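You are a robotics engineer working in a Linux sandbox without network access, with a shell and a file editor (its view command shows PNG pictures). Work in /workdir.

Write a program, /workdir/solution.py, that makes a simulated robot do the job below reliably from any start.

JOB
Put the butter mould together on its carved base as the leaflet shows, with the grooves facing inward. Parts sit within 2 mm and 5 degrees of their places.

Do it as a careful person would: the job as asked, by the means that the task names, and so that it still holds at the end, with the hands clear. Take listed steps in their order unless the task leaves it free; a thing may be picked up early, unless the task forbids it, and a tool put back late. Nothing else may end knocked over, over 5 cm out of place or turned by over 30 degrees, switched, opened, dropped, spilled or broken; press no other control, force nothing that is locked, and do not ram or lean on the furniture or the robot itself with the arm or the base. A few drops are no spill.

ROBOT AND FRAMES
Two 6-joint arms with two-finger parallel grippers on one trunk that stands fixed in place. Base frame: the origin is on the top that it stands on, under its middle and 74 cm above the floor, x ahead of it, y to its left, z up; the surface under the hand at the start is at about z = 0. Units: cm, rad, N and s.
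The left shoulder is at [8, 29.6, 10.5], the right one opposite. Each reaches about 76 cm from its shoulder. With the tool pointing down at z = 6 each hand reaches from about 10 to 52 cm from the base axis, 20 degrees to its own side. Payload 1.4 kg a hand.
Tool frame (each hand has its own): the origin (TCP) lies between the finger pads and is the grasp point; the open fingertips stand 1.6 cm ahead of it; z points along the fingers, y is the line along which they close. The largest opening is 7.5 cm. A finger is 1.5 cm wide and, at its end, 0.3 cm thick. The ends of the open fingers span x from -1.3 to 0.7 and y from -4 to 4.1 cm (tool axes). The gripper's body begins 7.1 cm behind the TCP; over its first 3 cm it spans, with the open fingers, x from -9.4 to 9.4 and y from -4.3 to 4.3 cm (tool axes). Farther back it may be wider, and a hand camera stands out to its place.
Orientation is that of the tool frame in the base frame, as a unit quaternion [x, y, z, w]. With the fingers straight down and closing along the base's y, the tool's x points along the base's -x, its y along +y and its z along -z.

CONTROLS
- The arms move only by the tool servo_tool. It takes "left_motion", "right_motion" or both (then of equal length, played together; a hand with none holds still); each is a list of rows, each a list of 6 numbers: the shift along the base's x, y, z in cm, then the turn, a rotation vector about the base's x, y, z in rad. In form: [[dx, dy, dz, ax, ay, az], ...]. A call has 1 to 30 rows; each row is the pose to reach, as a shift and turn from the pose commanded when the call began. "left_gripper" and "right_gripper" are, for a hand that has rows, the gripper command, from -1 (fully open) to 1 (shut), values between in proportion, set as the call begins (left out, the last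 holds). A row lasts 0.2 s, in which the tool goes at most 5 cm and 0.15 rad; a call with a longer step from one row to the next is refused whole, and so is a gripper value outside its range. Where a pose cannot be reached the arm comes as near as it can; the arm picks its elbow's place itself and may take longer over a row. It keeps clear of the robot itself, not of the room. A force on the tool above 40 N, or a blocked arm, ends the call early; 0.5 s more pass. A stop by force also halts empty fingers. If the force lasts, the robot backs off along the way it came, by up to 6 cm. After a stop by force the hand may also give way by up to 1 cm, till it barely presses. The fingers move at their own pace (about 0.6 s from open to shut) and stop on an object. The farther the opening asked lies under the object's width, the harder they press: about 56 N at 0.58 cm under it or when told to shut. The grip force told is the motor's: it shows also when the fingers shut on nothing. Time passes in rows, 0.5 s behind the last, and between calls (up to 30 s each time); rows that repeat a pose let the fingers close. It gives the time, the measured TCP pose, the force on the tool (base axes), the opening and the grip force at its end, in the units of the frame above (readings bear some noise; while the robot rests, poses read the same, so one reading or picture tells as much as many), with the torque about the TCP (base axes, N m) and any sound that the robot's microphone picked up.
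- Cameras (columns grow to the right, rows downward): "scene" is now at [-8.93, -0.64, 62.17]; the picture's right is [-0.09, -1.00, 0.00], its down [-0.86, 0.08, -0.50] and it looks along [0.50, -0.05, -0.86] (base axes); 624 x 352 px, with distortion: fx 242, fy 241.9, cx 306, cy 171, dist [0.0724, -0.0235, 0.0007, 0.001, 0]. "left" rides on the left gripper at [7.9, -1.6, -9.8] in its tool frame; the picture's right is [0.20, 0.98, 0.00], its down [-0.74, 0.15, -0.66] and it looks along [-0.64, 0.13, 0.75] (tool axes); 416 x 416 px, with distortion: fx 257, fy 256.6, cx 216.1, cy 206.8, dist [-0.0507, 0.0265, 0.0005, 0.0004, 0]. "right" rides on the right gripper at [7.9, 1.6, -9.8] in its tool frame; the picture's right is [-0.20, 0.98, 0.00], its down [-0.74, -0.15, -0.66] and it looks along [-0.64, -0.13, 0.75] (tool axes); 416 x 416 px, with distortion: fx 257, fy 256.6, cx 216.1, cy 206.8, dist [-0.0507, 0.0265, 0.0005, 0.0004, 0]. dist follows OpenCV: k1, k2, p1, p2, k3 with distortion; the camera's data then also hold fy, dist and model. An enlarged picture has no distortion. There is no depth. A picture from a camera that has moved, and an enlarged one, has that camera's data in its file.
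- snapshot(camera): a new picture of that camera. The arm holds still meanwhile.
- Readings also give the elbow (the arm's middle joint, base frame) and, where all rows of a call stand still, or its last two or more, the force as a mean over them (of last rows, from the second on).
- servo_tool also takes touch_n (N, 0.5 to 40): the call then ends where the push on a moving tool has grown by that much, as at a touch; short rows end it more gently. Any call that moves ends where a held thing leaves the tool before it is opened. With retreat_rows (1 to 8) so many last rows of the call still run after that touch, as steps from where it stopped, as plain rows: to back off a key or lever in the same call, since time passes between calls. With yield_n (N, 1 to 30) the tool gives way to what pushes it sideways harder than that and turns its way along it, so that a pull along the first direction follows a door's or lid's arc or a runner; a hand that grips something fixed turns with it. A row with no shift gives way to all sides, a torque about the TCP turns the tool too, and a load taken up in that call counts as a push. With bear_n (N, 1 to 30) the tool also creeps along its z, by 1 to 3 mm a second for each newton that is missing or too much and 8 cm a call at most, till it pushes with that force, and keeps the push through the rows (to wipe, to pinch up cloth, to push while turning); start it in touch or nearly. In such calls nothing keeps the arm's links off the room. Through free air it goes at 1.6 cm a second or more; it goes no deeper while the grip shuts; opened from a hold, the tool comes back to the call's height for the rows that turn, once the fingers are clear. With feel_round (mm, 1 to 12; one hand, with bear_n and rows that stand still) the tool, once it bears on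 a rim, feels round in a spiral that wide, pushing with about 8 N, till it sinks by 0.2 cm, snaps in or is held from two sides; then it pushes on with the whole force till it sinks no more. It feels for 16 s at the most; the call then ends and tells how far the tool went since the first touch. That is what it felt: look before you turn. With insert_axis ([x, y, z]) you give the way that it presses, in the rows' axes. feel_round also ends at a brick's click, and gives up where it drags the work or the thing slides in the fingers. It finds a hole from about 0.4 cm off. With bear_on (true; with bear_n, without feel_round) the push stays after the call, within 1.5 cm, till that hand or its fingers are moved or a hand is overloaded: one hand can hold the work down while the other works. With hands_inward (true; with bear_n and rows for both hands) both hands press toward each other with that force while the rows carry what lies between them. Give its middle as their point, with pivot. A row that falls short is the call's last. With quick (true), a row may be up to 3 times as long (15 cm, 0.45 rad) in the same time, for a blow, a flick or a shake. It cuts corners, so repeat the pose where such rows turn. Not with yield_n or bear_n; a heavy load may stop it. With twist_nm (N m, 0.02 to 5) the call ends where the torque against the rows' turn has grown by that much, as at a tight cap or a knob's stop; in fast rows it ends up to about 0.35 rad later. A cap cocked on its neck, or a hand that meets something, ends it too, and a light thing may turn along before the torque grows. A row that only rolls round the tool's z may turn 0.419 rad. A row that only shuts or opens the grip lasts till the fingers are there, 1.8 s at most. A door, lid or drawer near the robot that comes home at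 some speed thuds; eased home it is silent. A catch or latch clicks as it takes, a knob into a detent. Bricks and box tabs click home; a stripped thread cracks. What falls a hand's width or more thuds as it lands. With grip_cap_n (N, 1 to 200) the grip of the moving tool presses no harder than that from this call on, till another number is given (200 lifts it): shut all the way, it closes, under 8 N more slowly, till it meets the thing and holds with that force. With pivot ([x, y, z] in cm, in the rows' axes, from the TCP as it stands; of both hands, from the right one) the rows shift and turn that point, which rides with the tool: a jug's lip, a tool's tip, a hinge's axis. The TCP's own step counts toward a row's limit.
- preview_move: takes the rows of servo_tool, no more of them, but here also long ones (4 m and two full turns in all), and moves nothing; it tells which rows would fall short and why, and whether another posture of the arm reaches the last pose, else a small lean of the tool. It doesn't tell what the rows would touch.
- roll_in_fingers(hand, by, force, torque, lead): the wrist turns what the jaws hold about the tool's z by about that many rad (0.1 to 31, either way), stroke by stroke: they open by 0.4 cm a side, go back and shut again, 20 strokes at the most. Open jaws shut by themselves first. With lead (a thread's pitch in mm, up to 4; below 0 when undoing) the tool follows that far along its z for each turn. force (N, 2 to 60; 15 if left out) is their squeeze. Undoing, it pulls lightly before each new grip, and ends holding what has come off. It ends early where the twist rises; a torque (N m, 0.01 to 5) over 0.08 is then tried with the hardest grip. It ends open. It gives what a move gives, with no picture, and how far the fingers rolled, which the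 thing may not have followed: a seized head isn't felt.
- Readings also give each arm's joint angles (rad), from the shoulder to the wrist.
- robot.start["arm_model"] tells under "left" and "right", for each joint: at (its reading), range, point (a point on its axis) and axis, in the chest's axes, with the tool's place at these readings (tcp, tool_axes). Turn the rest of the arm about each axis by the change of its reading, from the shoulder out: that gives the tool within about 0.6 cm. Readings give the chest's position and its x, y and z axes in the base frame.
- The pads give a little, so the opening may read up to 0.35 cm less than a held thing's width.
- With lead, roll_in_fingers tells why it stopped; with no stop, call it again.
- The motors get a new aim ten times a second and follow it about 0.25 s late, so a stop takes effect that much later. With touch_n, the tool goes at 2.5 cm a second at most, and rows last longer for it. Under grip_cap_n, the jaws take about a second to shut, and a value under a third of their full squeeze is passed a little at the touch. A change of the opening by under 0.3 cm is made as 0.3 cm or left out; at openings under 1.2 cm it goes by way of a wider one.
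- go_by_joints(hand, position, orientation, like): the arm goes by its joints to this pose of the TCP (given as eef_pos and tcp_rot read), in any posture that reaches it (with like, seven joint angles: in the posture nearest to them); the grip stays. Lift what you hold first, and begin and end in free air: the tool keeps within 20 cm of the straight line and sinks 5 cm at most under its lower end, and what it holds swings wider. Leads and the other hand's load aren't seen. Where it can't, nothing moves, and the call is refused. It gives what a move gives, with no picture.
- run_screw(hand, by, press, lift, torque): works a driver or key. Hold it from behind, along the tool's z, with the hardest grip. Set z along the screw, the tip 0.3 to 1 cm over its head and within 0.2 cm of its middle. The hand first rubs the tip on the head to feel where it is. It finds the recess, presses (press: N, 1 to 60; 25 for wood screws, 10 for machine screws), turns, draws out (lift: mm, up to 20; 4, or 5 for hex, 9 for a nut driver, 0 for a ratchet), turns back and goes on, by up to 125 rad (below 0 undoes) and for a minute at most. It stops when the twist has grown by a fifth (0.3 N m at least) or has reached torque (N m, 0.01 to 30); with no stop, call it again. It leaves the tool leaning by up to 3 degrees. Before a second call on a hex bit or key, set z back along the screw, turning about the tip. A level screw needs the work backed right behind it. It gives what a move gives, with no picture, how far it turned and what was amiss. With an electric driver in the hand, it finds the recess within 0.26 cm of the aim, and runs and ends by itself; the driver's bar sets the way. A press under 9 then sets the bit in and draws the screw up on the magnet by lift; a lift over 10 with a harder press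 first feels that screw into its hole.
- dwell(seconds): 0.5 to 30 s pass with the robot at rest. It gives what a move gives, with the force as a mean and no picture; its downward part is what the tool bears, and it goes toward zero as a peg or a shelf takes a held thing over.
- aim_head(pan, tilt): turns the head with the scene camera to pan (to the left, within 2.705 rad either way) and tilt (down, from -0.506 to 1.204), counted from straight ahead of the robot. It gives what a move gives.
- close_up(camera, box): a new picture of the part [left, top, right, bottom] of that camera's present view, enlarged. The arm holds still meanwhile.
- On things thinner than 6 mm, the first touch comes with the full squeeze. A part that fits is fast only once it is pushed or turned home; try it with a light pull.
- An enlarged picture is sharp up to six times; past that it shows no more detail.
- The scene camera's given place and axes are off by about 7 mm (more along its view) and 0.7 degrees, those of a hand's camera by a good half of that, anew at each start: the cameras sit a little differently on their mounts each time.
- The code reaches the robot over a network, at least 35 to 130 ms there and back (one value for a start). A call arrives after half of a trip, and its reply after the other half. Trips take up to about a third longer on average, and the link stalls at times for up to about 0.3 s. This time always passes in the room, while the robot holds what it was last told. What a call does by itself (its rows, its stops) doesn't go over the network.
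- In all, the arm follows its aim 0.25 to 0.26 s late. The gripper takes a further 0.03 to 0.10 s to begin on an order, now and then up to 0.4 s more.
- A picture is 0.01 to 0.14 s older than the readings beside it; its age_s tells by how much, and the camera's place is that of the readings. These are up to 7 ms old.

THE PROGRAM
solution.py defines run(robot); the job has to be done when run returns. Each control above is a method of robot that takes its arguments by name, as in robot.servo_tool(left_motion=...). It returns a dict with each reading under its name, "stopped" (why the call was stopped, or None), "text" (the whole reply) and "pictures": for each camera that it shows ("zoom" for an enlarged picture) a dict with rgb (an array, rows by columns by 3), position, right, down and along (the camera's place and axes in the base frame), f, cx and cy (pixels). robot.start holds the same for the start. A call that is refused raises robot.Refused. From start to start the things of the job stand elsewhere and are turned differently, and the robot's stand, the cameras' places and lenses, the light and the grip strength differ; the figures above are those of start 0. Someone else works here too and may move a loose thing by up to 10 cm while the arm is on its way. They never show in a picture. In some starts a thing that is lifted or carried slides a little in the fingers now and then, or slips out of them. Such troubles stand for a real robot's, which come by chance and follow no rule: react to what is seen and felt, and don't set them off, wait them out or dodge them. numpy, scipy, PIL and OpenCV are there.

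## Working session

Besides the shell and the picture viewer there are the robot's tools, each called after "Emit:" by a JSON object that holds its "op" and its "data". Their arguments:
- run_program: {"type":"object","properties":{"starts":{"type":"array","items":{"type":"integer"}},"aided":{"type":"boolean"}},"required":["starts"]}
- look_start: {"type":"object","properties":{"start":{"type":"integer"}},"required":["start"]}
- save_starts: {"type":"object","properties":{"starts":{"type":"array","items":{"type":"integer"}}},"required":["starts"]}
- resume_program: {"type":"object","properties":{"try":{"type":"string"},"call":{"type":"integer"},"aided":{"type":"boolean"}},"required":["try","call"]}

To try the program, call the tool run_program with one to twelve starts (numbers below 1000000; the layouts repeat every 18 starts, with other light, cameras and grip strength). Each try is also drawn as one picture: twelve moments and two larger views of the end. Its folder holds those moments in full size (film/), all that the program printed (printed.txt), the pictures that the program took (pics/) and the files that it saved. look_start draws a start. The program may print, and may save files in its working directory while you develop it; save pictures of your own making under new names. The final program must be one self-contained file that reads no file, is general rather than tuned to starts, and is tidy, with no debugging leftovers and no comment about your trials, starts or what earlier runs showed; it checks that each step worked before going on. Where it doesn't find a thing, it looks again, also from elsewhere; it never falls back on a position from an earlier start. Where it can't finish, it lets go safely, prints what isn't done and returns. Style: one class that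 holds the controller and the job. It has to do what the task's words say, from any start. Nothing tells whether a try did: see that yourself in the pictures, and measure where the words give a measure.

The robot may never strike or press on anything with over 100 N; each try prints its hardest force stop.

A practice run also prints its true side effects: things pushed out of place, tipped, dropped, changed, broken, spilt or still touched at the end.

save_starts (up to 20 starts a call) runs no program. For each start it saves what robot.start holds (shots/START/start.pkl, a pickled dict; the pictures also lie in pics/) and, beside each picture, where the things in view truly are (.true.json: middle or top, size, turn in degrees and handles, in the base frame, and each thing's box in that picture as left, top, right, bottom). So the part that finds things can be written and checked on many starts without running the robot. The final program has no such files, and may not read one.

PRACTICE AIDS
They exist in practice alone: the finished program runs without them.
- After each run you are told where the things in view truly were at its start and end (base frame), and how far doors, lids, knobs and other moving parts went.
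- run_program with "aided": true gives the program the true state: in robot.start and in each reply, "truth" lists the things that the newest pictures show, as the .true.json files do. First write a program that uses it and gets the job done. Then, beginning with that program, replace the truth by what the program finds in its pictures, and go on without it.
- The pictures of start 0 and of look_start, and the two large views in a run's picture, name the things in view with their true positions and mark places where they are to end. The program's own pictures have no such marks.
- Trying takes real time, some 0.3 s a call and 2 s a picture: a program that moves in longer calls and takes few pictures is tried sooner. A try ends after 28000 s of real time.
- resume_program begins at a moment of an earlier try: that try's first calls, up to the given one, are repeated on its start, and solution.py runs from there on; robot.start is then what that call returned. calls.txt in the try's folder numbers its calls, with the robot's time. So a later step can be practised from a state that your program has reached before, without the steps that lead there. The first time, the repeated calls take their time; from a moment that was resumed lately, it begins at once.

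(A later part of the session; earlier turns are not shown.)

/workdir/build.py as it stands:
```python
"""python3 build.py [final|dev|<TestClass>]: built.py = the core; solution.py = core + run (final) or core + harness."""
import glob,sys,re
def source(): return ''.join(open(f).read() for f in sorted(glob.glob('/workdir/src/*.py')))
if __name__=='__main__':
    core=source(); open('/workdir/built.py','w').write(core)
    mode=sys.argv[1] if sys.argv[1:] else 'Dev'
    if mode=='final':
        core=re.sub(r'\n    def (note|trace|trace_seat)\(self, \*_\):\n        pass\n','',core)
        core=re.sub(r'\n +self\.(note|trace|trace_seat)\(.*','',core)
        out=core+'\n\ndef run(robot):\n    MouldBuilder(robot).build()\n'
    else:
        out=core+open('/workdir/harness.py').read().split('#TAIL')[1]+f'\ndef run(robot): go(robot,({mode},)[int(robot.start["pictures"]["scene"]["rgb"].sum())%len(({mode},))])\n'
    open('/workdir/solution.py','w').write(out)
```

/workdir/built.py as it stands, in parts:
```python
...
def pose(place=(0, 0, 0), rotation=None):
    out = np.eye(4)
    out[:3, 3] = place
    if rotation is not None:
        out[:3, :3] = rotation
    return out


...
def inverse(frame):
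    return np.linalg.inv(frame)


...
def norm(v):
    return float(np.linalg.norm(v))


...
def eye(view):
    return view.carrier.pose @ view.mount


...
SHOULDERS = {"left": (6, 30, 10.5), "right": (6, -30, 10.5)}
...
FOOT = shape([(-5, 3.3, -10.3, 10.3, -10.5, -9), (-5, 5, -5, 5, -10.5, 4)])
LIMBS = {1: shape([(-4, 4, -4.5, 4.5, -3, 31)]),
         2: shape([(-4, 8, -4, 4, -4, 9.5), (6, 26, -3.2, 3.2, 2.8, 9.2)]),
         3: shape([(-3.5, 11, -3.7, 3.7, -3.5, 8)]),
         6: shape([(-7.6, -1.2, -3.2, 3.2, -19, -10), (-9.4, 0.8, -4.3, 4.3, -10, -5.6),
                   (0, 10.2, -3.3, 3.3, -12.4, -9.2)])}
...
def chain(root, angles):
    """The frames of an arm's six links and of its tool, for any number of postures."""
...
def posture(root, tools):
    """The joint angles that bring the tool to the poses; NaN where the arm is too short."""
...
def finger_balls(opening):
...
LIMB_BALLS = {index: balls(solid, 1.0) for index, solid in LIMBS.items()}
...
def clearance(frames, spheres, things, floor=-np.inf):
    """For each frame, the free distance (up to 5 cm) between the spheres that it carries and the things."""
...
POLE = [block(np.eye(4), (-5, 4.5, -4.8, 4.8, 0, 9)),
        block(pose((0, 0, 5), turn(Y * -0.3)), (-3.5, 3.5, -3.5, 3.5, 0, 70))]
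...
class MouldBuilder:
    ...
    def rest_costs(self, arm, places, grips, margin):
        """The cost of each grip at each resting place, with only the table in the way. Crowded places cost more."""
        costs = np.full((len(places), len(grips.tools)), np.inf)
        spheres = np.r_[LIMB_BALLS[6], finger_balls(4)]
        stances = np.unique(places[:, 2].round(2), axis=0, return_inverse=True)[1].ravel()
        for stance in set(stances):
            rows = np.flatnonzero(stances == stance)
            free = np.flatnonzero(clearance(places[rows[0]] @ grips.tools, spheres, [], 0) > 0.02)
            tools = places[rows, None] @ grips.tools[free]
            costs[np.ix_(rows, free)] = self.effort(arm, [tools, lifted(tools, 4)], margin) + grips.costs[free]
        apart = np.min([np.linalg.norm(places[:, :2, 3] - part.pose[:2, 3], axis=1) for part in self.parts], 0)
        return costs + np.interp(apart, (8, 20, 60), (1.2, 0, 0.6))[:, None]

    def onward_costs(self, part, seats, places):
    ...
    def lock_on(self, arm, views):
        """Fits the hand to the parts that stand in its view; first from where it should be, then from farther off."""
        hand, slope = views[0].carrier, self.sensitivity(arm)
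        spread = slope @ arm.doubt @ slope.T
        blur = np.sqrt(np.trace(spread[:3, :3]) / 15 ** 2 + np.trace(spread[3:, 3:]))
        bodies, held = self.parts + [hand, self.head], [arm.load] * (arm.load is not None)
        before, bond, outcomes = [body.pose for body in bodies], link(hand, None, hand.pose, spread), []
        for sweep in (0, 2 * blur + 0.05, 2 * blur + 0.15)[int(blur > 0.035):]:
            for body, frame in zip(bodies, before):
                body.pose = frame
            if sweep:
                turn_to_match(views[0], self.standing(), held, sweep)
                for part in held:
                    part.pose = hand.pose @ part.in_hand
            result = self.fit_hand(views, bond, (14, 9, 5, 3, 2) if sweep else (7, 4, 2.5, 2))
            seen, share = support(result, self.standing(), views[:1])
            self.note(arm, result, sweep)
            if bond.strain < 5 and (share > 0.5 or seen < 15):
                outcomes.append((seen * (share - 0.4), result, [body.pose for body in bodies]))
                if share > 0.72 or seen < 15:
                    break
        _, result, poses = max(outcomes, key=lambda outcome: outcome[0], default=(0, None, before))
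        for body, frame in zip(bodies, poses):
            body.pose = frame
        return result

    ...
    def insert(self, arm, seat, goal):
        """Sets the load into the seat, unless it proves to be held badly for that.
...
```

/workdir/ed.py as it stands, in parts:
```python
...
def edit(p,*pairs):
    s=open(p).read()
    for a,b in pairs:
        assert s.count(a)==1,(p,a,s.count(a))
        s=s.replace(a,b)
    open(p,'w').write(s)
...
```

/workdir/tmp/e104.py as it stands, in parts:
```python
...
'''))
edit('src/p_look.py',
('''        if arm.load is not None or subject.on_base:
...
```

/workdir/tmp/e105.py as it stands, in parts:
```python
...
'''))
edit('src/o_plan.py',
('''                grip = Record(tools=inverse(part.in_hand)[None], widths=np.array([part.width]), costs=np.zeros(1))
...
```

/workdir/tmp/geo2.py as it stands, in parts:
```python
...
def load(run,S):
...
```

```bash
cd /workdir; cat show.sh; ls runs | tail -15; d=runs/021_start111; ls $d; python3 - <<'E'
import pickle,numpy as np,sys
sys.path.insert(0,'/workdir')
from built import *
np.set_printoptions(precision=2,suppress=True,linewidth=170)
L=pickle.load(open('/workdir/runs/021_start111/log.pkl','rb'))
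for k in (240,241,296,297):
    n,kw,x=L[k]
    print(k,n,{a:(np.array(b).shape if 'motion' in a else b) for a,b in kw.items()})
    print(x['text'][:1400])
    print()
E
```

```text
#!/bin/bash
# show.sh RUN [pattern]: condensed dev log
grep -v '^  File\|^    \|^$' /workdir/runs/$1/dev.txt | sed -E 's/ (tie|board|side|plunger|base):([0-9]+),(0\.[7-9][0-9]|1\.00)//g' | grep -E "${2:-.}" | cut -c1-200
019_start0
019_start11
020_start10
021_start100
021_start101
021_start102
021_start103
021_start104
021_start105
021_start106
021_start107
021_start108
021_start109
021_start110
021_start111
calls.txt
dev.txt
film
film.png
log.pkl
look001.jpg
look002.jpg
look003.jpg
look004.jpg
look005.jpg
look006.jpg
look007.jpg
look008.jpg
look009.jpg
look010.jpg
look011.jpg
look012.jpg
look013.jpg
look014.jpg
look015.jpg
look016.jpg
look017.jpg
look018.jpg
look019.jpg
look020.jpg
look021.jpg
look022.jpg
look023.jpg
look024.jpg
look025.jpg
look026.jpg
look027.jpg
look028.jpg
look029.jpg
look030.jpg
look031.jpg
look032.jpg
look033.jpg
look034.jpg
look035.jpg
look036.jpg
look037.jpg
look038.jpg
look039.jpg
look040.jpg
look041.jpg
look042.jpg
look043.jpg
look044.jpg
look045.jpg
look046.jpg
look047.jpg
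look048.jpg
look049.jpg
look050.jpg
look051.jpg
look052.jpg
look053.jpg
look054.jpg
look055.jpg
look056.jpg
look057.jpg
look058.jpg
look059.jpg
look060.jpg
look061.jpg
look062.jpg
look063.jpg
look064.jpg
look065.jpg
look066.jpg
pics
printed.txt
snaps.pkl
solution.py
240 servo_tool {'right_motion': (4, 6)}
time: 351.7
left_eef_pos: [21.22, 40.4, 28.62]
left_tcp_rot: [-0.28, 0.91, 0.092, 0.293]
left_force: [-0.4, -0.2, 0.3]
left_moment: [0.0, 0.05, 0.02]
left_gripper_width: 7.51
left_finger_force: 0.1
left_joint angles: [-0.597, -0.499, 0.0, 1.571, 1.447, 1.574, 0.0]
left_elbow: [-2.8, 24.0, 33.7]
right_eef_pos: [17.64, -13.0, 15.36]
right_tcp_rot: [0.919, 0.145, 0.356, -0.084]
right_force: [1.1, 0.6, 0.0]
right_moment: [-0.05, 0.04, 0.01]
right_gripper_width: 1.09
right_finger_force: 57.9
right_joint angles: [1.735, -0.688, 0.0, 2.464, 1.159, 2.297, -1.798]
right_elbow: [8.4, -44.6, 30.89]
right joints allow a turn about the tool's z of: [4.363, -0.175]
chest position: [0.02, -0.0, 10.49]
chest axes: [[1.0, 0.0, 0.0], [0.0, 1.0, 0.0], [0.0, 0.0, 1.0]]
head pan, tilt: [0.01, 0.979]

241 servo_tool {'right_motion': (7, 6)}
time: 353.5
left_eef_pos: [21.22, 40.4, 28.62]
left_tcp_rot: [-0.28, 0.91, 0.092, 0.293]
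left_force: [0.7, -0.5, 0.4]
left_moment: [0.01, -0.03, -0.03]
left_gripper_width: 7.51
left_finger_force: 0.1
left_joint angles: [-0.597, -0.499, 0.0, 1.571, 1.447, 1.574, 0.0]
left_elbow: [-2.8, 24.0, 33.7]
right_eef_pos: [17.7, -14.26, 8.37]
right_tcp_rot: [0.921, 0.144, 0.356, -0.071]
right_force: [-0.2, 0.3, 0.1]
right_moment: [-0.03, 0.01, -0.04]
right_gripper_width: 1.09
right_finger_force: 58.3
right_joint angles: [1.749, -0.677, 0.0, 2.733, 0.927, 2.299, -1.763]
right_elbow: [8.59, -44.32, 31.1]
right hand out of reach, approached as far as the arm can: row 6 (row 6: the arm would meet the robot's body; short by 1.4 cm and 0.0 rad)
right joints allow a turn about the tool's z of: [1.745, -0.175]
chest position: [0.02, -0.0, 10.49]
chest axes: [[1.0, 0.0, 0.0], [0.0, 1.0, 0.0], [0.0, 0.0, 1.0]]
head pan, tilt: [0.01, 0.979]

296 servo_tool {'right_motion': (4, 6)}
time: 430.0
left_eef_pos: [21.22, 40.4, 28.62]
left_tcp_rot: [-0.28, 0.91, 0.092, 0.293]
left_force: [0.6, -0.7, 0.8]
left_moment: [0.0, 0.0, 0.0]
left_gripper_width: 7.51
left_finger_force: 0.0
left_joint angles: [-0.597, -0.499, 0.0, 1.571, 1.447, 1.573, 0.0]
left_elbow: [-2.8, 24.0, 33.7]
right_eef_pos: [13.27, -10.84, 6.43]
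right_tcp_rot: [0.92, 0.163, 0.349, -0.075]
right_force: [-0.9, -0.3, 0.4]
right_moment: [-0.03, -0.02, -0.06]
right_gripper_width: 3.13
right_finger_force: 0.1
right_joint angles: [1.984, -0.337, 0.0, 2.651, 0.853, 2.302, -1.497]
right_elbow: [8.7, -36.19, 35.41]
right hand out of reach, approached as far as the arm can: row 3 (row 3: the arm would meet the robot's body; short by 0.8 cm and 0.0 rad)
right joints allow a turn about the tool's z of: [4.014, 0.0]
chest position: [0.02, -0.0, 10.49]
chest axes: [[1.0, 0.0, 0.0], [0.0, 1.0, 0.0], [0.0, 0.0, 1.0]]
head pan, tilt: [0.01, 0.979]

297 servo_tool {'right_motion': (4, 6)}
time: 431.1
left_eef_pos: [21.22, 40.4, 28.62]
left_tcp_rot: [-0.28, 0.91, 0.092, 0.293]
left_force: [-0.5, 0.2, -1.1]
left_moment: [0.0, -0.01, -0.01]
left_gripper_width: 7.51
left_finger_force: 0.1
left_joint angles: [-0.597, -0.499, 0.0, 1.571, 1.447, 1.573, 0.0]
left_elbow: [-2.8, 24.0, 33.7]
right_eef_pos: [13.27, -10.84, 6.43]
right_tcp_rot: [0.92, 0.163, 0.349, -0.075]
right_force: [0.0, -1.4, -0.1]
right_moment: [-0.02, -0.01, -0.02]
right_gripper_width: 3.13
right_finger_force: 0.1
right_joint angles: [1.984, -0.337, 0.0, 2.651, 0.853, 2.302, -1.497]
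right_elbow: [8.7, -36.19, 35.41]
right hand out of reach, approached as far as the arm can: row 2 (row 2: the arm would meet the robot's body; short by 0.6 cm and 0.017 rad)
right joints allow a turn about the tool's z of: [4.014, 0.0]
chest position: [0.02, -0.0, 10.49]
chest axes: [[1.0, 0.0, 0.0], [0.0, 1.0, 0.0], [0.0, 0.0, 1.0]]
head pan, tilt: [0.01, 0.979]
```

```bash
cd /workdir && grep -n -E "TROUBLE|plan |survey|put down|at grip" runs/021_start111/dev.txt | cut -c1-230 | tail -70
```

```text
1:16 14s survey: base(36.6,-17.3,1.1) board(46.3,-37.4,2.7) side(24.3,0.6,3.1) board(56.6,-31.1,2.7) tie(64.5,-36.9,1.3) plunger(28.7,12.2,4.2) side(17.9,-10.0,3.1) tie(74.9,-31.4,1.3)
2:16 14s plan side at [24.34  0.57] n=1 right cost 0.1 slant 8 twist 0 pad [0. 0. 5.] -> seat [ 0.  -3.7  1.4]
3:16 14s plan side at [24.34  0.57] n=1 right cost 0.1 slant 0 twist 0 pad [0. 0. 5.] -> seat [0.  3.7 1.4]
4:16 14s plan side at [ 17.89 -10.04] n=1 right cost 0.1 slant 8 twist 0 pad [0. 0. 5.] -> seat [ 0.  -3.7  1.4]
5:16 14s plan side at [ 17.89 -10.04] n=1 right cost 0.1 slant 0 twist 0 pad [0. 0. 5.] -> seat [0.  3.7 1.4]
6:16 14s plan side at [24.34  0.57] n=1 right cost 0.1 slant 0 twist 0 pad [0. 0. 5.] -> seat [0.  3.7 1.4]
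8:21 37s plan side at [24.32  0.57] n=1 right cost 0.1 slant 7 twist 0 pad [0. 0. 5.] -> seat [0.  3.7 1.4]
10:27 48s at grip [-0.2 -0.6 -0.2 | -0.22 0.02 0.18] F [-0.1, 1.0, -0.7] w 3.4
11:29 50s plan side at [24.22  0.28] n=1 right cost 0.1 slant 7 twist 0 pad [-0.  0.  5.] -> seat [0.  3.7 1.4]
21:49 78s plan side at [ 17.97 -10.14] n=1 right cost 0.1 slant 8 twist 0 pad [0. 0. 5.] -> seat [ 0.  -3.7  1.4]
23:54 84s plan side at [ 17.95 -10.03] n=1 right cost 0.1 slant 8 twist 0 pad [0. 0. 5.] -> seat [ 0.  -3.7  1.4]
25:60 94s at grip [-0.7 0.1 -0.3 | -0.01 0.15 0.06] F [-0.3, 0.7, -0.7] w 3.37
26:62 97s plan side at [ 17.7  -10.14] n=1 right cost 0.1 slant 8 twist -0 pad [0. 0. 5.] -> seat [ 0.  -3.7  1.4]
36:82 124s plan board at [ 46.2  -37.44] n=1 right cost 1.2 slant 15 twist 0 pad [0.  0.  4.4] -> seat [5.8 0.  2.2]
37:82 124s plan board at [ 46.2  -37.44] n=1 right cost 0.1 slant 8 twist 0 pad [0.  0.  4.4] -> seat [-5.8  0.   2.2]
38:82 124s plan board at [ 56.5  -31.08] n=1 right cost 1.4 slant 23 twist 0 pad [0.  0.  4.4] -> seat [5.8 0.  2.2]
39:82 124s plan board at [ 56.5  -31.08] n=1 right cost 1.0 slant 23 twist 0 pad [0.  0.  4.4] -> seat [-5.8  0.   2.2]
40:82 124s plan board at [ 46.2  -37.44] n=1 right cost 0.1 slant 8 twist 0 pad [0.  0.  4.4] -> seat [-5.8  0.   2.2]
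42:87 131s plan board at [ 46.24 -37.38] n=1 right cost 0.2 slant 8 twist 0 pad [0.  0.  4.4] -> seat [-5.8  0.   2.2]
44:93 141s at grip [-0.9 0.3 0.2 | -0.12 0.18 0.00] F [-3.5, 0.5, -1.3] w 2.75
45:95 144s plan board at [ 46.24 -37.37] n=1 right cost 0.1 slant 8 twist 0 pad [0.  0.  4.4] -> seat [-5.8  0.   2.2]
55:118 175s plan board at [ 56.1  -31.01] n=1 right cost 1.5 slant 23 twist 0 pad [0.  0.  4.4] -> seat [5.8 0.  2.2]
57:123 182s plan board at [ 56.43 -31.06] n=1 right cost 1.4 slant 23 twist 0 pad [0.  0.  4.4] -> seat [5.8 0.  2.2]
59:129 192s at grip [0.2 0.0 -1.8 | 0.19 0.02 -0.03] F [2.0, 0.2, 0.9] w 2.79
60:131 195s plan board at [ 56.35 -31.02] n=1 right cost 1.2 slant 23 twist -0 pad [0.  0.  4.4] -> seat [5.8 0.  2.2]
70:154 226s plan tie at [ 64.28 -36.8 ] n=1 right cost 5.4 slant 38 twist 0 pad [0.  0.  2.2] -> seat [7.4 0.  5.8]
71:154 226s plan tie at [ 64.28 -36.8 ] n=1 right cost 5.1 slant 38 twist 0 pad [0.  0.  2.2] -> seat [-7.4  0.   5.8]
72:154 226s plan tie at [ 74.36 -31.4 ] n=1 right cost 12.4 slant 45 twist 0 pad [0.  3.8 1.9] -> rest [ 48.5 -49.5  -0. ]
73:154 226s plan tie at [ 74.36 -31.4 ] n=1 right cost 11.9 slant 45 twist 0 pad [0.  3.8 1.9] -> rest [ 30. -41.  -0.]
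74:154 226s plan tie at [ 64.28 -36.8 ] n=1 right cost 5.4 slant 38 twist 0 pad [0.  0.  2.2] -> seat [7.4 0.  5.8]
76:159 236s plan tie at [ 64.3  -36.91] n=1 right cost 7.3 slant 38 twist 0 pad [0.  0.  2.2] -> seat [7.4 0.  5.8]
78:165 247s at grip [-1.5 0.1 -4.7 | -0.24 0.51 -0.03] F [2.8, 1.3, 1.3] w 3.09
79:167 250s plan tie at [ 63.89 -36.74] n=1 right cost 2.9 slant 38 twist 0 pad [0.  0.  2.2] -> seat [7.4 0.  5.8]
89:188 280s plan tie at [ 74.42 -31.39] n=1 right cost 11.9 slant 45 twist 0 pad [0.  3.8 1.9] -> rest [15. -9. -0.]
91:193 287s plan tie at [ 74.39 -31.4 ] n=1 right cost 11.9 slant 45 twist 0 pad [0.  3.8 1.9] -> rest [15. -9. -0.]
93:199 298s at grip [-0.2 -0.2 -1.5 | -0.10 -0.11 0.29] F [1.1, -0.7, -0.3] w 3.13
94:201 300s plan tie at [ 73.77 -31.42] n=1 right cost 8.5 slant 45 twist -0 pad [0.  3.8 1.9] -> rest [ 35.5 -41.   -0. ]
98:207 309s TROUBLE the right hand does not see the parts where they were
99:214 314s survey: base(36.6,-17.4,1.1) board(32.0,-21.0,5.0)S side(34.2,-14.5,4.6)S board(41.0,-13.7,5.0)S tie(42.4,-12.7,7.1)S plunger(28.7,12.1,4.2) side(38.9,-20.3,4.6)S tie(23.6,-43.1,26.2)T12
100:214 314s plan tie at [ 23.38 -42.97] n=1 right cost 8.6 slant 46 twist 1 pad [0.03 3.7  1.56] -> rest [ 43. -47.  -0.]
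101:215 318s TROUBLE the tie slipped out of the fingers
102:222 320s survey: base(36.6,-17.4,1.1) board(32.0,-21.1,5.0)S side(34.2,-14.6,4.6)S board(41.0,-13.7,5.0)S tie(42.4,-12.7,7.1)S plunger(28.7,12.1,4.2) side(38.8,-20.3,4.6)S tie(40.6,-48.1,0.5)T90
103:222 320s plan tie at [ 40.76 -49.44] n=1 right cost 22.7 slant 90 twist 0 pad [-0.37  0.    2.  ] -> rest [ 11.   -14.83   4.85]
105:226 326s plan tie at [ 40.76 -49.41] n=1 right cost 22.7 slant 90 twist 0 pad [-0.37  0.    2.  ] -> rest [ 10.52 -10.86   4.85]
107:232 337s at grip [0.3 -0.3 0.4 | 0.05 -0.09 0.03] F [-1.0, -0.9, 0.7] w 3.16
108:234 340s plan tie at [ 40.31 -49.21] n=1 right cost 12.4 slant 90 twist -0 pad [-0.37 -0.    2.  ] -> rest [ 18.6  -12.26   4.85]
110:241 354s TROUBLE the right arm was stopped: out of reach
111:250 365s survey: base(36.5,-17.4,1.1) board(32.0,-21.1,5.0)S side(34.2,-14.5,4.6)S board(41.0,-13.7,5.0)S tie(42.4,-12.7,7.1)S plunger(28.7,12.1,4.2) side(38.8,-20.3,4.6)S tie(20.0,-41.5,27.3)T92
112:250 365s plan tie at [ 19.26 -42.6 ] n=1 right cost 11.4 slant 90 twist -0 pad [-0.56 -0.24  2.06] -> rest [17.   -3.83  4.85]
113:251 368s TROUBLE the tie slipped out of the fingers
114:258 370s survey: base(36.5,-17.4,1.1) board(32.0,-21.1,5.0)S side(34.2,-14.5,4.6)S board(41.0,-13.7,5.0)S tie(42.4,-12.7,7.1)S plunger(28.7,12.1,4.2) side(38.8,-20.3,4.6)S tie(21.6,-39.6,0.5)T90
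115:258 370s plan tie at [ 20.65 -40.52] n=1 right cost 20.9 slant 90 twist 0 pad [-0.33  0.    2.  ] -> rest [26.97 31.63  4.85]
118:262 376s plan tie at [ 20.46 -40.55] n=1 right cost 20.9 slant 90 twist 0 pad [-0.33  0.    2.  ] -> rest [ 14.24 -10.11   4.85]
120:268 388s at grip [0.0 0.2 1.7 | -0.11 0.18 0.51] F [2.0, -2.8, 0.0] w 3.2
121:270 390s plan tie at [ 20.65 -40.68] n=1 right cost 15.6 slant 90 twist -0 pad [-0.33  0.    2.  ] -> rest [ 17.22 -10.54   4.85]
124:280 406s put down [3.1 2.7 0.7 | 1.24 -0.82 -0.15] F [0.2, -0.8, 4.9] w 1.16
126:284 411s plan tie at [17.29 -9.81] n=1 right cost 4.0 slant 38 twist 0 pad [0.  0.  2.2] -> seat [-7.4  0.   5.8]
128:291 423s plan tie at [16.9  -9.61] n=1 right cost 9.6 slant 45 twist 0 pad [0.  0.  2.2] -> rest [ 37.5 -40.5  -0. ]
130:297 431s TROUBLE the right arm was stopped: out of reach
131:307 442s survey: base(36.6,-17.4,1.1) board(32.1,-21.0,5.0)S side(34.3,-14.5,4.6)S board(41.1,-13.7,5.0)S tie(42.5,-12.7,7.1)S plunger(28.7,12.1,4.2) side(38.9,-20.3,4.6)S tie(15.8,-10.2,4.9)T90
132:307 442s plan tie at [17.02 -9.74] n=1 right cost 5.9 slant 38 twist 0 pad [0.  0.  2.6] -> seat [-7.4  0.   5.8]
134:311 449s plan tie at [16.97 -9.79] n=1 right cost 5.9 slant 38 twist 0 pad [0.  0.  2.6] -> seat [-7.4  0.   5.8]
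136:318 461s at grip [0.8 -1.1 -1.7 | 0.04 -0.28 0.08] F [1.3, 0.7, 0.9] w 3.13
137:320 464s plan tie at [ 17.1  -10.21] n=1 right cost 2.6 slant 38 twist 0 pad [0.  0.  2.6] -> seat [-7.4  0.   5.8]
149:345 501s plan plunger at [28.71 12.15] n=1 right cost 0.9 slant 23 twist 0 pad [0.  0.  7.1] -> seat [0.  0.  2.2]
151:349 507s plan plunger at [28.75 12.15] n=1 right cost 0.9 slant 22 twist 0 pad [0.  0.  7.1] -> seat [0.  0.  2.2]
153:355 519s at grip [1.1 -1.6 -1.8 | 0.00 0.18 0.22] F [0.7, 0.4, 0.9] w 5.03
154:357 522s plan plunger at [28.85 11.65] n=1 right cost 0.8 slant 22 twist 0 pad [-0.  -0.   7.1] -> seat [0.  0.  2.2]
164:386 559s survey: base(36.6,-17.3,1.1) board(32.1,-21.0,5.0)S side(34.3,-14.4,4.6)S board(41.2,-13.5,5.0)S tie(42.5,-12.6,7.1)S plunger(36.7,-17.3,6.6)S side(38.9,-20.2,4.6)S tie(30.9,-22.0,7.1)S
```

```bash
cd /workdir && grep -l "would meet" runs/*/calls.txt runs/*/printed.txt 2>/dev/null | head; python3 - <<'E'
import pickle,numpy as np,sys,glob,re
sys.path.insert(0,'/workdir')
from built import *
np.set_printoptions(precision=2,suppress=True,linewidth=170)
allc=[]
for d in sorted(glob.glob('/workdir/runs/0[12]*_start*')):
    try: L=pickle.load(open(d+'/log.pkl','rb'))
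    except Exception: continue
    for k,(n,kw,x) in enumerate(L):
        if n!='servo_tool': continue
        name='left' if 'left_motion' in kw else 'right'
        home=pose(SHOULDERS[name]); T=pose(x[name+'_eef_pos'],Rotation.from_quat(x[name+'_tcp_rot']).as_matrix())
        q=posture(home,T); fr=chain(home,q[None])
        if not np.isfinite(q).all(): continue
        sp=np.r_[LIMB_BALLS[6],finger_balls(x[name+'_gripper_width'])]
        c=[clearance(fr[:,6],sp,POLE)[0],clearance(fr[:,6],sp,[Record(pose=home,shape=FOOT)])[0],clearance(inverse(fr[:,1])@fr[:,6],sp,[Record(pose=np.eye(4),shape=LIMBS[1])])[0]]
        c+=[clearance(fr[:,j],LIMB_BALLS[j],POLE)[0] for j in (1,2,3)]
        c+=[clearance(fr[:,3],LIMB_BALLS[3],[Record(pose=home,shape=FOOT)])[0]]
        m=re.search(r'out of reach.*',x['text'])
        if m: print(d.split('/')[-1],k,name,T[:3,3],q,np.array(c),m.group(0)[52:140])
        else: allc.append((min(c),d.split('/')[-1],k,np.array(c),q))
allc.sort(key=lambda a:a[0])
for a in allc[:25]: print(a)
E
```

```text
021_start111 241 right [ 17.7  -14.26   8.37] [ 1.75 -0.68  1.16  0.93 -0.73 -1.76] [ 5.    1.81 -0.02  5.    5.    5.    1.92] 6 (row 6: the arm would meet the robot's body; short by 1.4 cm and 0.0 rad)
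021_start111 296 right [ 13.27 -10.84   6.43] [ 1.98 -0.34  1.08  0.85 -0.73 -1.5 ] [3.92 2.45 3.09 5.   5.   3.38 4.57] 3 (row 3: the arm would meet the robot's body; short by 0.8 cm and 0.0 rad)
021_start111 297 right [ 13.27 -10.84   6.43] [ 1.98 -0.34  1.08  0.85 -0.73 -1.5 ] [3.92 2.45 3.09 5.   5.   3.38 4.57] 2 (row 2: the arm would meet the robot's body; short by 0.6 cm and 0.017 rad)
(np.float64(-1.1437793731382597), '016_start71', 232, array([-1.14,  5.  ,  5.  ,  5.  ,  5.  ,  3.95,  5.  ]), array([ 1.38, -0.13,  0.92,  0.22, -0.6 ,  0.8 ]))
(np.float64(-1.0818508524654498), '016_start71', 233, array([-1.08,  5.  ,  5.  ,  5.  ,  5.  ,  3.87,  5.  ]), array([ 1.38, -0.13,  0.92,  0.21, -0.6 ,  0.8 ]))
(np.float64(-0.8330086261820693), '016_start71', 234, array([-0.83,  5.  ,  5.  ,  5.  ,  5.  ,  5.  ,  5.  ]), array([ 1.42, -0.22,  0.86,  0.4 , -0.62,  0.85]))
(np.float64(-0.6124473051776114), '016_start71', 231, array([-0.61,  5.  ,  5.  ,  5.  ,  5.  ,  5.  ,  5.  ]), array([ 1.38, -0.17,  0.87,  0.34, -0.59,  0.81]))
(np.float64(-0.5974380703231716), '016_start71', 228, array([-0.6,  5. ,  5. ,  5. ,  5. ,  5. ,  5. ]), array([ 1.38, -0.2 ,  0.86,  0.37, -0.59,  0.81]))
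(np.float64(-0.5858219716012956), '018_start6', 385, array([ 5.  ,  2.26, -0.59,  5.  ,  5.  ,  5.  ,  5.  ]), array([0.23, 0.27, 0.67, 1.24, 0.15, 0.18]))
(np.float64(-0.5745855245547427), '018_start6', 384, array([ 5.  ,  2.26, -0.57,  5.  ,  5.  ,  5.  ,  5.  ]), array([0.23, 0.27, 0.67, 1.24, 0.15, 0.19]))
(np.float64(-0.5743703528385078), '015_start60', 203, array([ 5.  ,  2.82, -0.57,  5.  ,  5.  ,  5.  ,  5.  ]), array([0.23, 0.23, 0.65, 1.28, 0.14, 0.18]))
(np.float64(-0.5683618902966909), '018_start6', 383, array([ 5.  ,  2.29, -0.57,  5.  ,  5.  ,  5.  ,  5.  ]), array([0.22, 0.26, 0.67, 1.24, 0.15, 0.18]))
(np.float64(-0.5632019692496755), '018_start6', 386, array([ 5.  ,  3.11, -0.56,  5.  ,  5.  ,  5.  ,  5.  ]), array([0.23, 0.22, 0.64, 1.3 , 0.15, 0.18]))
(np.float64(-0.5561703117954444), '015_start60', 202, array([ 5.  ,  2.02, -0.56,  5.  ,  5.  ,  5.  ,  5.  ]), array([0.22, 0.28, 0.68, 1.22, 0.15, 0.18]))
(np.float64(-0.541253894108924), '015_start60', 201, array([ 5.  ,  2.02, -0.54,  5.  ,  5.  ,  5.  ,  5.  ]), array([0.23, 0.28, 0.68, 1.22, 0.15, 0.18]))
(np.float64(-0.5204663788931203), '018_start6', 376, array([ 5.  ,  4.26, -0.52,  5.  ,  5.  ,  5.  ,  5.  ]), array([ 0.21, -0.03,  0.55,  1.48,  0.17,  0.14]))
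(np.float64(-0.5175547410100343), '018_start6', 379, array([ 5.  ,  4.26, -0.52,  5.  ,  5.  ,  5.  ,  5.  ]), array([ 0.21, -0.03,  0.55,  1.48,  0.17,  0.14]))
(np.float64(-0.5142711717110959), '015_start60', 200, array([ 5.  ,  2.13, -0.51,  5.  ,  5.  ,  5.  ,  5.  ]), array([0.22, 0.27, 0.67, 1.22, 0.14, 0.18]))
(np.float64(-0.3892935027205393), '021_start107', 229, array([ 5.  , -0.39,  1.07,  5.  ,  5.  ,  5.  ,  1.69]), array([ 1.88, -0.76,  1.23,  0.71, -0.78,  1.12]))
(np.float64(-0.29570449183067193), '021_start111', 242, array([ 5.  ,  1.85, -0.3 ,  5.  ,  5.  ,  5.  ,  2.22]), array([ 1.75, -0.7 ,  1.08,  1.03, -0.73, -1.76]))
(np.float64(-0.2924223778710875), '021_start107', 228, array([ 5.  , -0.29,  1.16,  5.  ,  5.  ,  5.  ,  1.87]), array([ 1.86, -0.77,  1.23,  0.7 , -0.77,  1.1 ]))
(np.float64(-0.2706350617833069), '021_start107', 225, array([ 5.  , -0.27,  0.27,  5.  ,  5.  ,  5.  ,  2.19]), array([ 1.9 , -0.78,  1.15,  0.85, -0.78,  1.14]))
(np.float64(-0.24470885308416435), '018_start6', 388, array([ 5.  ,  4.76, -0.24,  5.  ,  5.  ,  5.  ,  5.  ]), array([ 0.04, -0.48,  0.54,  1.48,  0.32, -0.07]))
(np.float64(-0.16281660453200875), '015_start60', 199, array([ 5.  ,  4.03, -0.16,  5.  ,  5.  ,  5.  ,  5.  ]), array([0.21, 0.24, 0.6 , 1.33, 0.14, 0.18]))
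(np.float64(-0.12792079500566444), '018_start6', 382, array([ 5.  ,  4.3 , -0.13,  5.  ,  5.  ,  5.  ,  5.  ]), array([0.21, 0.23, 0.59, 1.35, 0.15, 0.18]))
(np.float64(-0.12522601243779663), '021_start107', 227, array([ 5.  , -0.13,  0.4 ,  5.  ,  5.  ,  5.  ,  2.36]), array([ 1.88, -0.77,  1.15,  0.84, -0.76,  1.13]))
(np.float64(-0.10699663382442504), '021_start107', 231, array([ 5.  , -0.1 , -0.11,  5.  ,  5.  ,  5.  ,  1.83]), array([ 2.  , -0.77,  1.1 ,  0.97, -0.81,  1.29]))
(np.float64(-0.09048009842451066), '021_start106', 279, array([ 5.  ,  0.56, -0.09,  5.  ,  5.  ,  5.  ,  5.  ]), array([-0.12, -0.24,  0.84,  0.83,  0.02, -0.16]))
```

```bash
cd /workdir && ls runs | sed 's/_start.*//' | uniq -c | tr '\n' ' '; echo; grep -H "TROUBLE" runs/0{09,10,11,12,13,14,15,16,21}_*/dev.txt 2>/dev/null | sed 's/runs\///; s/\/dev.txt//' | cut -c1-130 | awk '{k=$1; sub(/:.*/,"",k); c[k]++; if(c[k]<=4) print}'
```

```text
      1 001       1 003       1 004       1 005       1 006       1 007       3 008       8 009       1 010       4 011       4 012       4 013       4 014       4 015       4 016       4 017       4 018       2 019       1 020      12 021 
012_start12:202 278s TROUBLE the plunger is not where it was
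012_start12:213 291s TROUBLE the plunger is not where it was
012_start12:225 304s TROUBLE the plunger is not where it was
013_start19:224 322s TROUBLE the left arm cannot rise
013_start19:224 322s TROUBLE the left arm cannot rise
013_start19:224 322s TROUBLE the left arm cannot rise
013_start19:224 322s TROUBLE the left arm cannot rise
013_start21:255 375s TROUBLE row 1 steps farther than a row can; nothing moved
013_start25:163 237s TROUBLE the right hand does not see the parts where they were
013_start25:187 273s TROUBLE the right hand does not see the parts where they were
013_start25:483 652s TROUBLE the right hand does not see the parts where they were
013_start25:498 673s TROUBLE out of the right arm's reach
013_start26:64 97s TROUBLE the side slipped out of the fingers
013_start26:364 512s TROUBLE no way to take the tie
013_start26:371 518s TROUBLE no way to take the tie
013_start26:376 518s TROUBLE no way to take the tie
014_start37:63 94s TROUBLE the side slipped out of the fingers
015_start59:139 206s TROUBLE the right hand does not see the parts where they were
015_start65:256 385s TROUBLE the right hand does not see the parts where they were
015_start65:282 423s TROUBLE out of the right arm's reach
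015_start65:290 434s TROUBLE the plunger slipped out of the fingers
015_start65:296 437s TROUBLE no way to take the plunger
016_start67:191 303s TROUBLE no way to take the tie
016_start67:197 308s TROUBLE no way to take the tie
016_start67:202 308s TROUBLE no way to take the tie
016_start67:207 308s TROUBLE no way to take the tie
016_start69:223 343s TROUBLE the tie slipped out of the fingers
016_start69:303 457s TROUBLE the plunger slipped out of the fingers
021_start106:26 36s TROUBLE the left hand does not see the parts where they were
021_start106:122 166s TROUBLE the right hand does not see the parts where they were
021_start111:207 309s TROUBLE the right hand does not see the parts where they were
021_start111:215 318s TROUBLE the tie slipped out of the fingers
021_start111:241 354s TROUBLE the right arm was stopped: out of reach
021_start111:251 368s TROUBLE the tie slipped out of the fingers
```

```bash
cd /workdir && python3 - <<'E'
import pickle,numpy as np,sys,glob,re
np.set_printoptions(precision=1,suppress=True,linewidth=170)
for d,k in (('013_start26',64),('014_start37',63),('015_start65',290),('016_start69',223),('016_start69',303),('021_start111',215),('021_start111',251)):
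    L=pickle.load(open(f'/workdir/runs/{d}/log.pkl','rb'))
    n,kw,x=L[k]; name='left' if 'left_motion' in kw else 'right'
    print(d,k,x['stopped'],[l for l in x['text'].splitlines() if 'sound' in l or 'heard' in l or 'left the' in l])
    j=k
    while not (L[j][0]=='servo_tool' and L[j][1].get(name+'_gripper',0)==1): j-=1
    path=0; last=None
    for i in range(j,k+1):
        n,kw,x=L[i]
        if n=='servo_tool' and name+'_motion' in kw:
            p=np.array(x[name+'_eef_pos']); path+=0 if last is None else np.linalg.norm(p-last); last=p
            if i>k-4 or i==j: print('   ',i,x['time'],p,'w',x[name+'_gripper_width'],'rows',len(kw[name+'_motion']),'path',round(path))
E
```

```text
013_start26 64 stopped in row 8 (right hand): the held thing left the tool; the commanded pose is now the measured one ['stopped in row 8 (right hand): the held thing left the tool; the commanded pose is now the measured one']
    61 93.5 [ 18.2 -17.3   5.7] w 1.37 rows 1 path 0
    62 94.8 [ 18.1 -17.4   7.4] w 1.37 rows 4 path 2
    64 97.0 [ 18.3 -17.4  17.2] w 0.0 rows 8 path 12
014_start37 63 stopped in row 7 (left hand): the held thing left the tool; the commanded pose is now the measured one ['stopped in row 7 (left hand): the held thing left the tool; the commanded pose is now the measured one']
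    61 89.9 [58.9 35.   5.3] w 1.36 rows 1 path 0
    62 91.3 [58.6 34.9  6.8] w 1.36 rows 4 path 2
    63 93.5 [58.9 35.  16.7] w 0.0 rows 7 path 11
015_start65 290 stopped in row 10 (right hand): the held thing left the tool; the commanded pose is now the measured one ['stopped in row 10 (right hand): the held thing left the tool; the commanded pose is now the measured one']
    239 358.6 [29.8  3.7  8.2] w 2.83 rows 1 path 0
    290 434.2 [ 26.9 -29.8  21.3] w 0.0 rows 13 path 171
016_start69 223 stopped in row 4 (right hand): the held thing left the tool; the commanded pose is now the measured one ['stopped in row 4 (right hand): the held thing left the tool; the commanded pose is now the measured one']
    222 341.3 [ 70.9 -26.9   3.9] w 1.0 rows 1 path 0
    223 343.2 [ 70.6 -27.2   4.8] w 0.0 rows 4 path 1
016_start69 303 stopped in row 4 (right hand): the held thing left the tool; the commanded pose is now the measured one ['stopped in row 4 (right hand): the held thing left the tool; the commanded pose is now the measured one']
    302 455.2 [31.4  5.9  9. ] w 2.79 rows 1 path 0
    303 457.0 [31.4  5.9 11.4] w 0.0 rows 4 path 2
021_start111 215 stopped in row 9 (right hand): the held thing left the tool; the commanded pose is now the measured one ['heard: thud', 'stopped in row 9 (right hand): the held thing left the tool; the commanded pose is now the measured one']
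    200 298.8 [ 70.3 -30.    2.4] w 1.05 rows 1 path 0
    215 317.7 [ 38.7 -46.8  14.4] w 0.0 rows 9 path 107
021_start111 251 stopped in row 4 (right hand): the held thing left the tool; the commanded pose is now the measured one ['heard: thud', 'stopped in row 4 (right hand): the held thing left the tool; the commanded pose is now the measured one']
    233 338.4 [ 40.6 -46.7   1.9] w 1.12 rows 1 path 0
    251 368.3 [ 26.2 -33.6  25.8] w 0.0 rows 16 path 112
```

```bash
cd /workdir && grep -E "survey|TROUBLE" runs/021_start106/dev.txt runs/015_start59/dev.txt runs/013_start25/dev.txt| cut -c1-260 | head -24; python3 - <<'E'
import glob,re,numpy as np
# how far each part was from its surveyed place when it was first planned for after a look
for d in sorted(glob.glob('/workdir/runs/0[12][0-9]_start*')):
    try: L=open(d+'/dev.txt').read().splitlines()
    except: continue
    if any('TEST' in l for l in L): continue
    known=[]
    for l in L:
        if 'survey:' in l: known=[(k,np.array([float(x),float(y)])) for k,x,y in re.findall(r'(\w+)\((-?[\d.]+),(-?[\d.]+),',l)]
        if 'put down' in l: break
        m=re.search(r'plan (\w+) at \[ *(-?[\d.]+) +(-?[\d.]+)',l)
        if m and known:
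            p=np.array([float(m.group(2)),float(m.group(3))]); e=min([np.linalg.norm(p-q) for k,q in known if k==m.group(1)] or [0])
            if e>1.3: print(d[-12:],l[:80],round(e,1)); break
E
```

```text
runs/021_start106/dev.txt:19 14s survey: base(41.1,9.3,1.1) board(29.1,-1.6,2.7) tie(12.3,-1.6,1.3) tie(23.8,26.5,1.3) board(19.2,9.5,2.7) side(56.7,33.9,3.1) plunger(59.4,19.9,4.2) side(42.6,43.8,3.1)
runs/021_start106/dev.txt:26 36s TROUBLE the left hand does not see the parts where they were
runs/021_start106/dev.txt:36 41s survey: base(41.1,9.3,1.1) board(29.1,-1.6,2.7) tie(12.2,-1.6,1.3) tie(23.7,26.5,1.3) board(19.2,9.5,2.7) side(56.8,34.0,3.1) plunger(59.4,19.9,4.2) side(42.7,43.9,3.1)
runs/021_start106/dev.txt:122 166s TROUBLE the right hand does not see the parts where they were
runs/021_start106/dev.txt:131 172s survey: base(41.1,9.2,1.1) board(29.1,-1.8,2.7) tie(12.3,-1.9,1.3) tie(23.7,26.4,1.3) board(19.2,9.3,2.7) plunger(59.5,20.0,4.2) side(44.8,9.4,4.6)S side(21.5,-4.5,3.1)
runs/021_start106/dev.txt:344 467s survey: base(41.1,9.2,1.1) board(41.2,3.3,5.0)S tie(41.4,1.8,7.1)S tie(40.8,16.6,7.1)S board(40.8,15.0,5.0)S plunger(41.1,9.1,6.5)S side(44.8,9.4,4.5)S side(37.4,9.0,4.6)S
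runs/015_start59/dev.txt:19 14s survey: board(59.3,-36.4,2.7) board(52.7,-31.4,2.7) plunger(40.3,21.9,4.2) side(27.0,7.2,3.1) tie(70.4,-29.5,1.3) base(43.7,-12.8,1.1) side(14.5,-16.8,3.1) tie(30.0,-21.5,1.3)
runs/015_start59/dev.txt:139 206s TROUBLE the right hand does not see the parts where they were
runs/015_start59/dev.txt:147 211s survey: board(22.2,-41.6,27.6)T12 board(38.2,-10.9,4.9)S plunger(40.3,21.8,4.2) side(42.4,-16.3,4.5)S tie(70.3,-29.6,1.3) base(43.7,-12.8,1.1) side(44.9,-9.3,4.5)S tie(29.9,-21.4,1.3)
runs/015_start59/dev.txt:304 465s survey: board(49.4,-14.9,5.0)S board(38.4,-11.0,4.9)S plunger(43.8,-12.8,6.4)S side(42.6,-16.3,4.5)S tie(51.2,-15.4,7.2)S base(43.9,-12.8,1.1) side(45.0,-9.3,4.5)S tie(36.9,-10.3,7.0)S
runs/013_start25/dev.txt:16 14s survey: board(18.2,24.7,2.7) board(25.5,3.8,2.7) side(51.0,51.2,3.1) tie(37.0,4.4,1.3) tie(30.8,11.1,1.3) plunger(29.9,38.7,4.2) side(62.9,33.2,3.1) base(44.3,21.7,1.1)
runs/013_start25/dev.txt:163 237s TROUBLE the right hand does not see the parts where they were
runs/013_start25/dev.txt:172 246s survey: board(21.4,-39.7,26.1) board(39.2,24.4,5.0)S side(46.1,24.9,4.6)S tie(37.0,4.4,1.3) tie(30.9,11.1,1.3) plunger(30.0,38.7,4.2) side(42.5,18.4,4.6)S base(44.3,21.7,1.1)
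runs/013_start25/dev.txt:187 273s TROUBLE the right hand does not see the parts where they were
runs/013_start25/dev.txt:197 286s survey: board(20.9,-39.7,26.6) board(39.2,24.4,5.0)S side(46.1,25.0,4.6)S tie(37.0,4.4,1.3) tie(30.9,11.1,1.3) plunger(30.1,38.8,4.2) side(42.6,18.4,4.6)S base(44.3,21.7,1.1)
runs/013_start25/dev.txt:483 652s TROUBLE the right hand does not see the parts where they were
runs/013_start25/dev.txt:494 665s survey: board(20.9,-39.2,27.1) board(38.7,24.4,5.0)S side(45.7,25.1,4.6)S tie(36.7,4.4,1.3) tie(30.5,11.1,1.3) plunger(29.5,38.8,4.2) side(42.2,18.5,4.6)S base(43.9,21.8,1.1)
runs/013_start25/dev.txt:498 673s TROUBLE out of the right arm's reach
runs/013_start25/dev.txt:506 680s survey: board(20.9,-39.4,26.2) board(38.7,24.4,5.0)S side(45.7,25.1,4.6)S tie(36.7,4.4,1.3) tie(30.5,11.1,1.3) plunger(29.5,38.8,4.2) side(42.2,18.5,4.6)S base(43.9,21.8,1.1)
runs/013_start25/dev.txt:535 718s TROUBLE out of the right arm's reach
runs/013_start25/dev.txt:543 725s survey: board(20.6,-39.4,26.4) board(38.7,24.4,5.0)S side(45.6,25.1,4.6)S tie(36.7,4.5,1.3) tie(30.5,11.2,1.3) plunger(29.4,38.8,4.2) side(42.2,18.5,4.6)S base(43.8,21.9,1.1)
runs/013_start25/dev.txt:576 772s TROUBLE the right hand does not see the parts where they were
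runs/013_start25/dev.txt:586 783s survey: board(20.5,-39.3,26.4) board(38.7,24.5,4.9)S side(45.5,25.1,4.6)S tie(36.7,4.5,1.3) tie(30.5,11.1,1.3) plunger(29.3,38.7,4.2) side(42.0,18.5,4.6)S base(43.8,21.9,1.1)
runs/013_start25/dev.txt:605 813s TROUBLE the right hand does not see the parts where they were
s/012_start9 185 270s plan tie at [ 24.88 -12.03] n=1 right cost 1.7 slant 15 twist 0 pad [0. 3.2
/013_start26 73 103s plan side at [ 18.4  -15.55] n=1 right cost 15.9 slant 90 twist 0 pad [- 3.1
/015_start65 263 393s plan plunger at [ 23.3 -40.7] n=1 right cost 0.3 slant 15 twist -0 pad  1.5
021_start111 222 320s plan tie at [ 40.76 -49.44] n=1 right cost 22.7 slant 90 twist 0 pad [- 1.3
```

```bash
cd /workdir && cat ed.py && python3 - <<'E'
from ed import *
edit('src/p_look.py',("(share > 0.5 or seen < 15)","(share > 0.5 or seen < 30)"),("if share > 0.72 or seen < 15:","if share > 0.72 or seen < 15:"))
edit('src/o_plan.py',
 ('''"""The cost of each grip at each resting place, with only the table in the way. Crowded places cost more."""''',
  '''"""The cost of each grip at each resting place, with only the table in the way.

        Places that are crowded, or close to the robot's body, cost more.
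        """'''),
 ("        return costs + np.interp(apart, (8, 20, 60), (1.2, 0, 0.6))[:, None]\n",
  "        crowding = np.interp(apart, (8, 20, 60), (1.2, 0, 0.6)) + np.interp(places[:, 0, 3], (16, 24), (2, 0))\n        return costs + crowding[:, None]\n"))
E
python3 build.py Dev && awk 'length>120{print FILENAME": "FNR": "length}' src/*.py | wc -l; awk 'length>120{print FILENAME": "FNR": "length}' src/*.py; python3 -m pyflakes built.py 2>&1 | head
```

```text
import os
os.chdir('/workdir')
def edit(p,*pairs):
    s=open(p).read()
    for a,b in pairs:
        assert s.count(a)==1,(p,a,s.count(a))
        s=s.replace(a,b)
    open(p,'w').write(s)
def between(p,a,b,new):
    s=open(p).read(); assert s.count(a)==1,(p,a,s.count(a)); i=s.index(a); j=s.index(b,i+len(a)) if b else len(s)
    open(p,'w').write(s[:i]+new+s[j:])
17
src/c_vision.py: 129: 123
src/f_parts.py: 27: 121
src/f_parts.py: 110: 122
src/m_core.py: 85: 124
src/m_core.py: 174: 129
src/n_survey.py: 118: 124
src/o_plan.py: 17: 124
src/o_plan.py: 37: 128
src/o_plan.py: 51: 122
src/o_plan.py: 59: 121
src/o_plan.py: 128: 134
src/o_plan.py: 154: 128
src/p_look.py: 22: 127
src/p_look.py: 38: 123
src/p_look.py: 54: 122
src/p_look.py: 123: 121
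src/q_job.py: 148: 126
python3.13: No module named pyflakes
```

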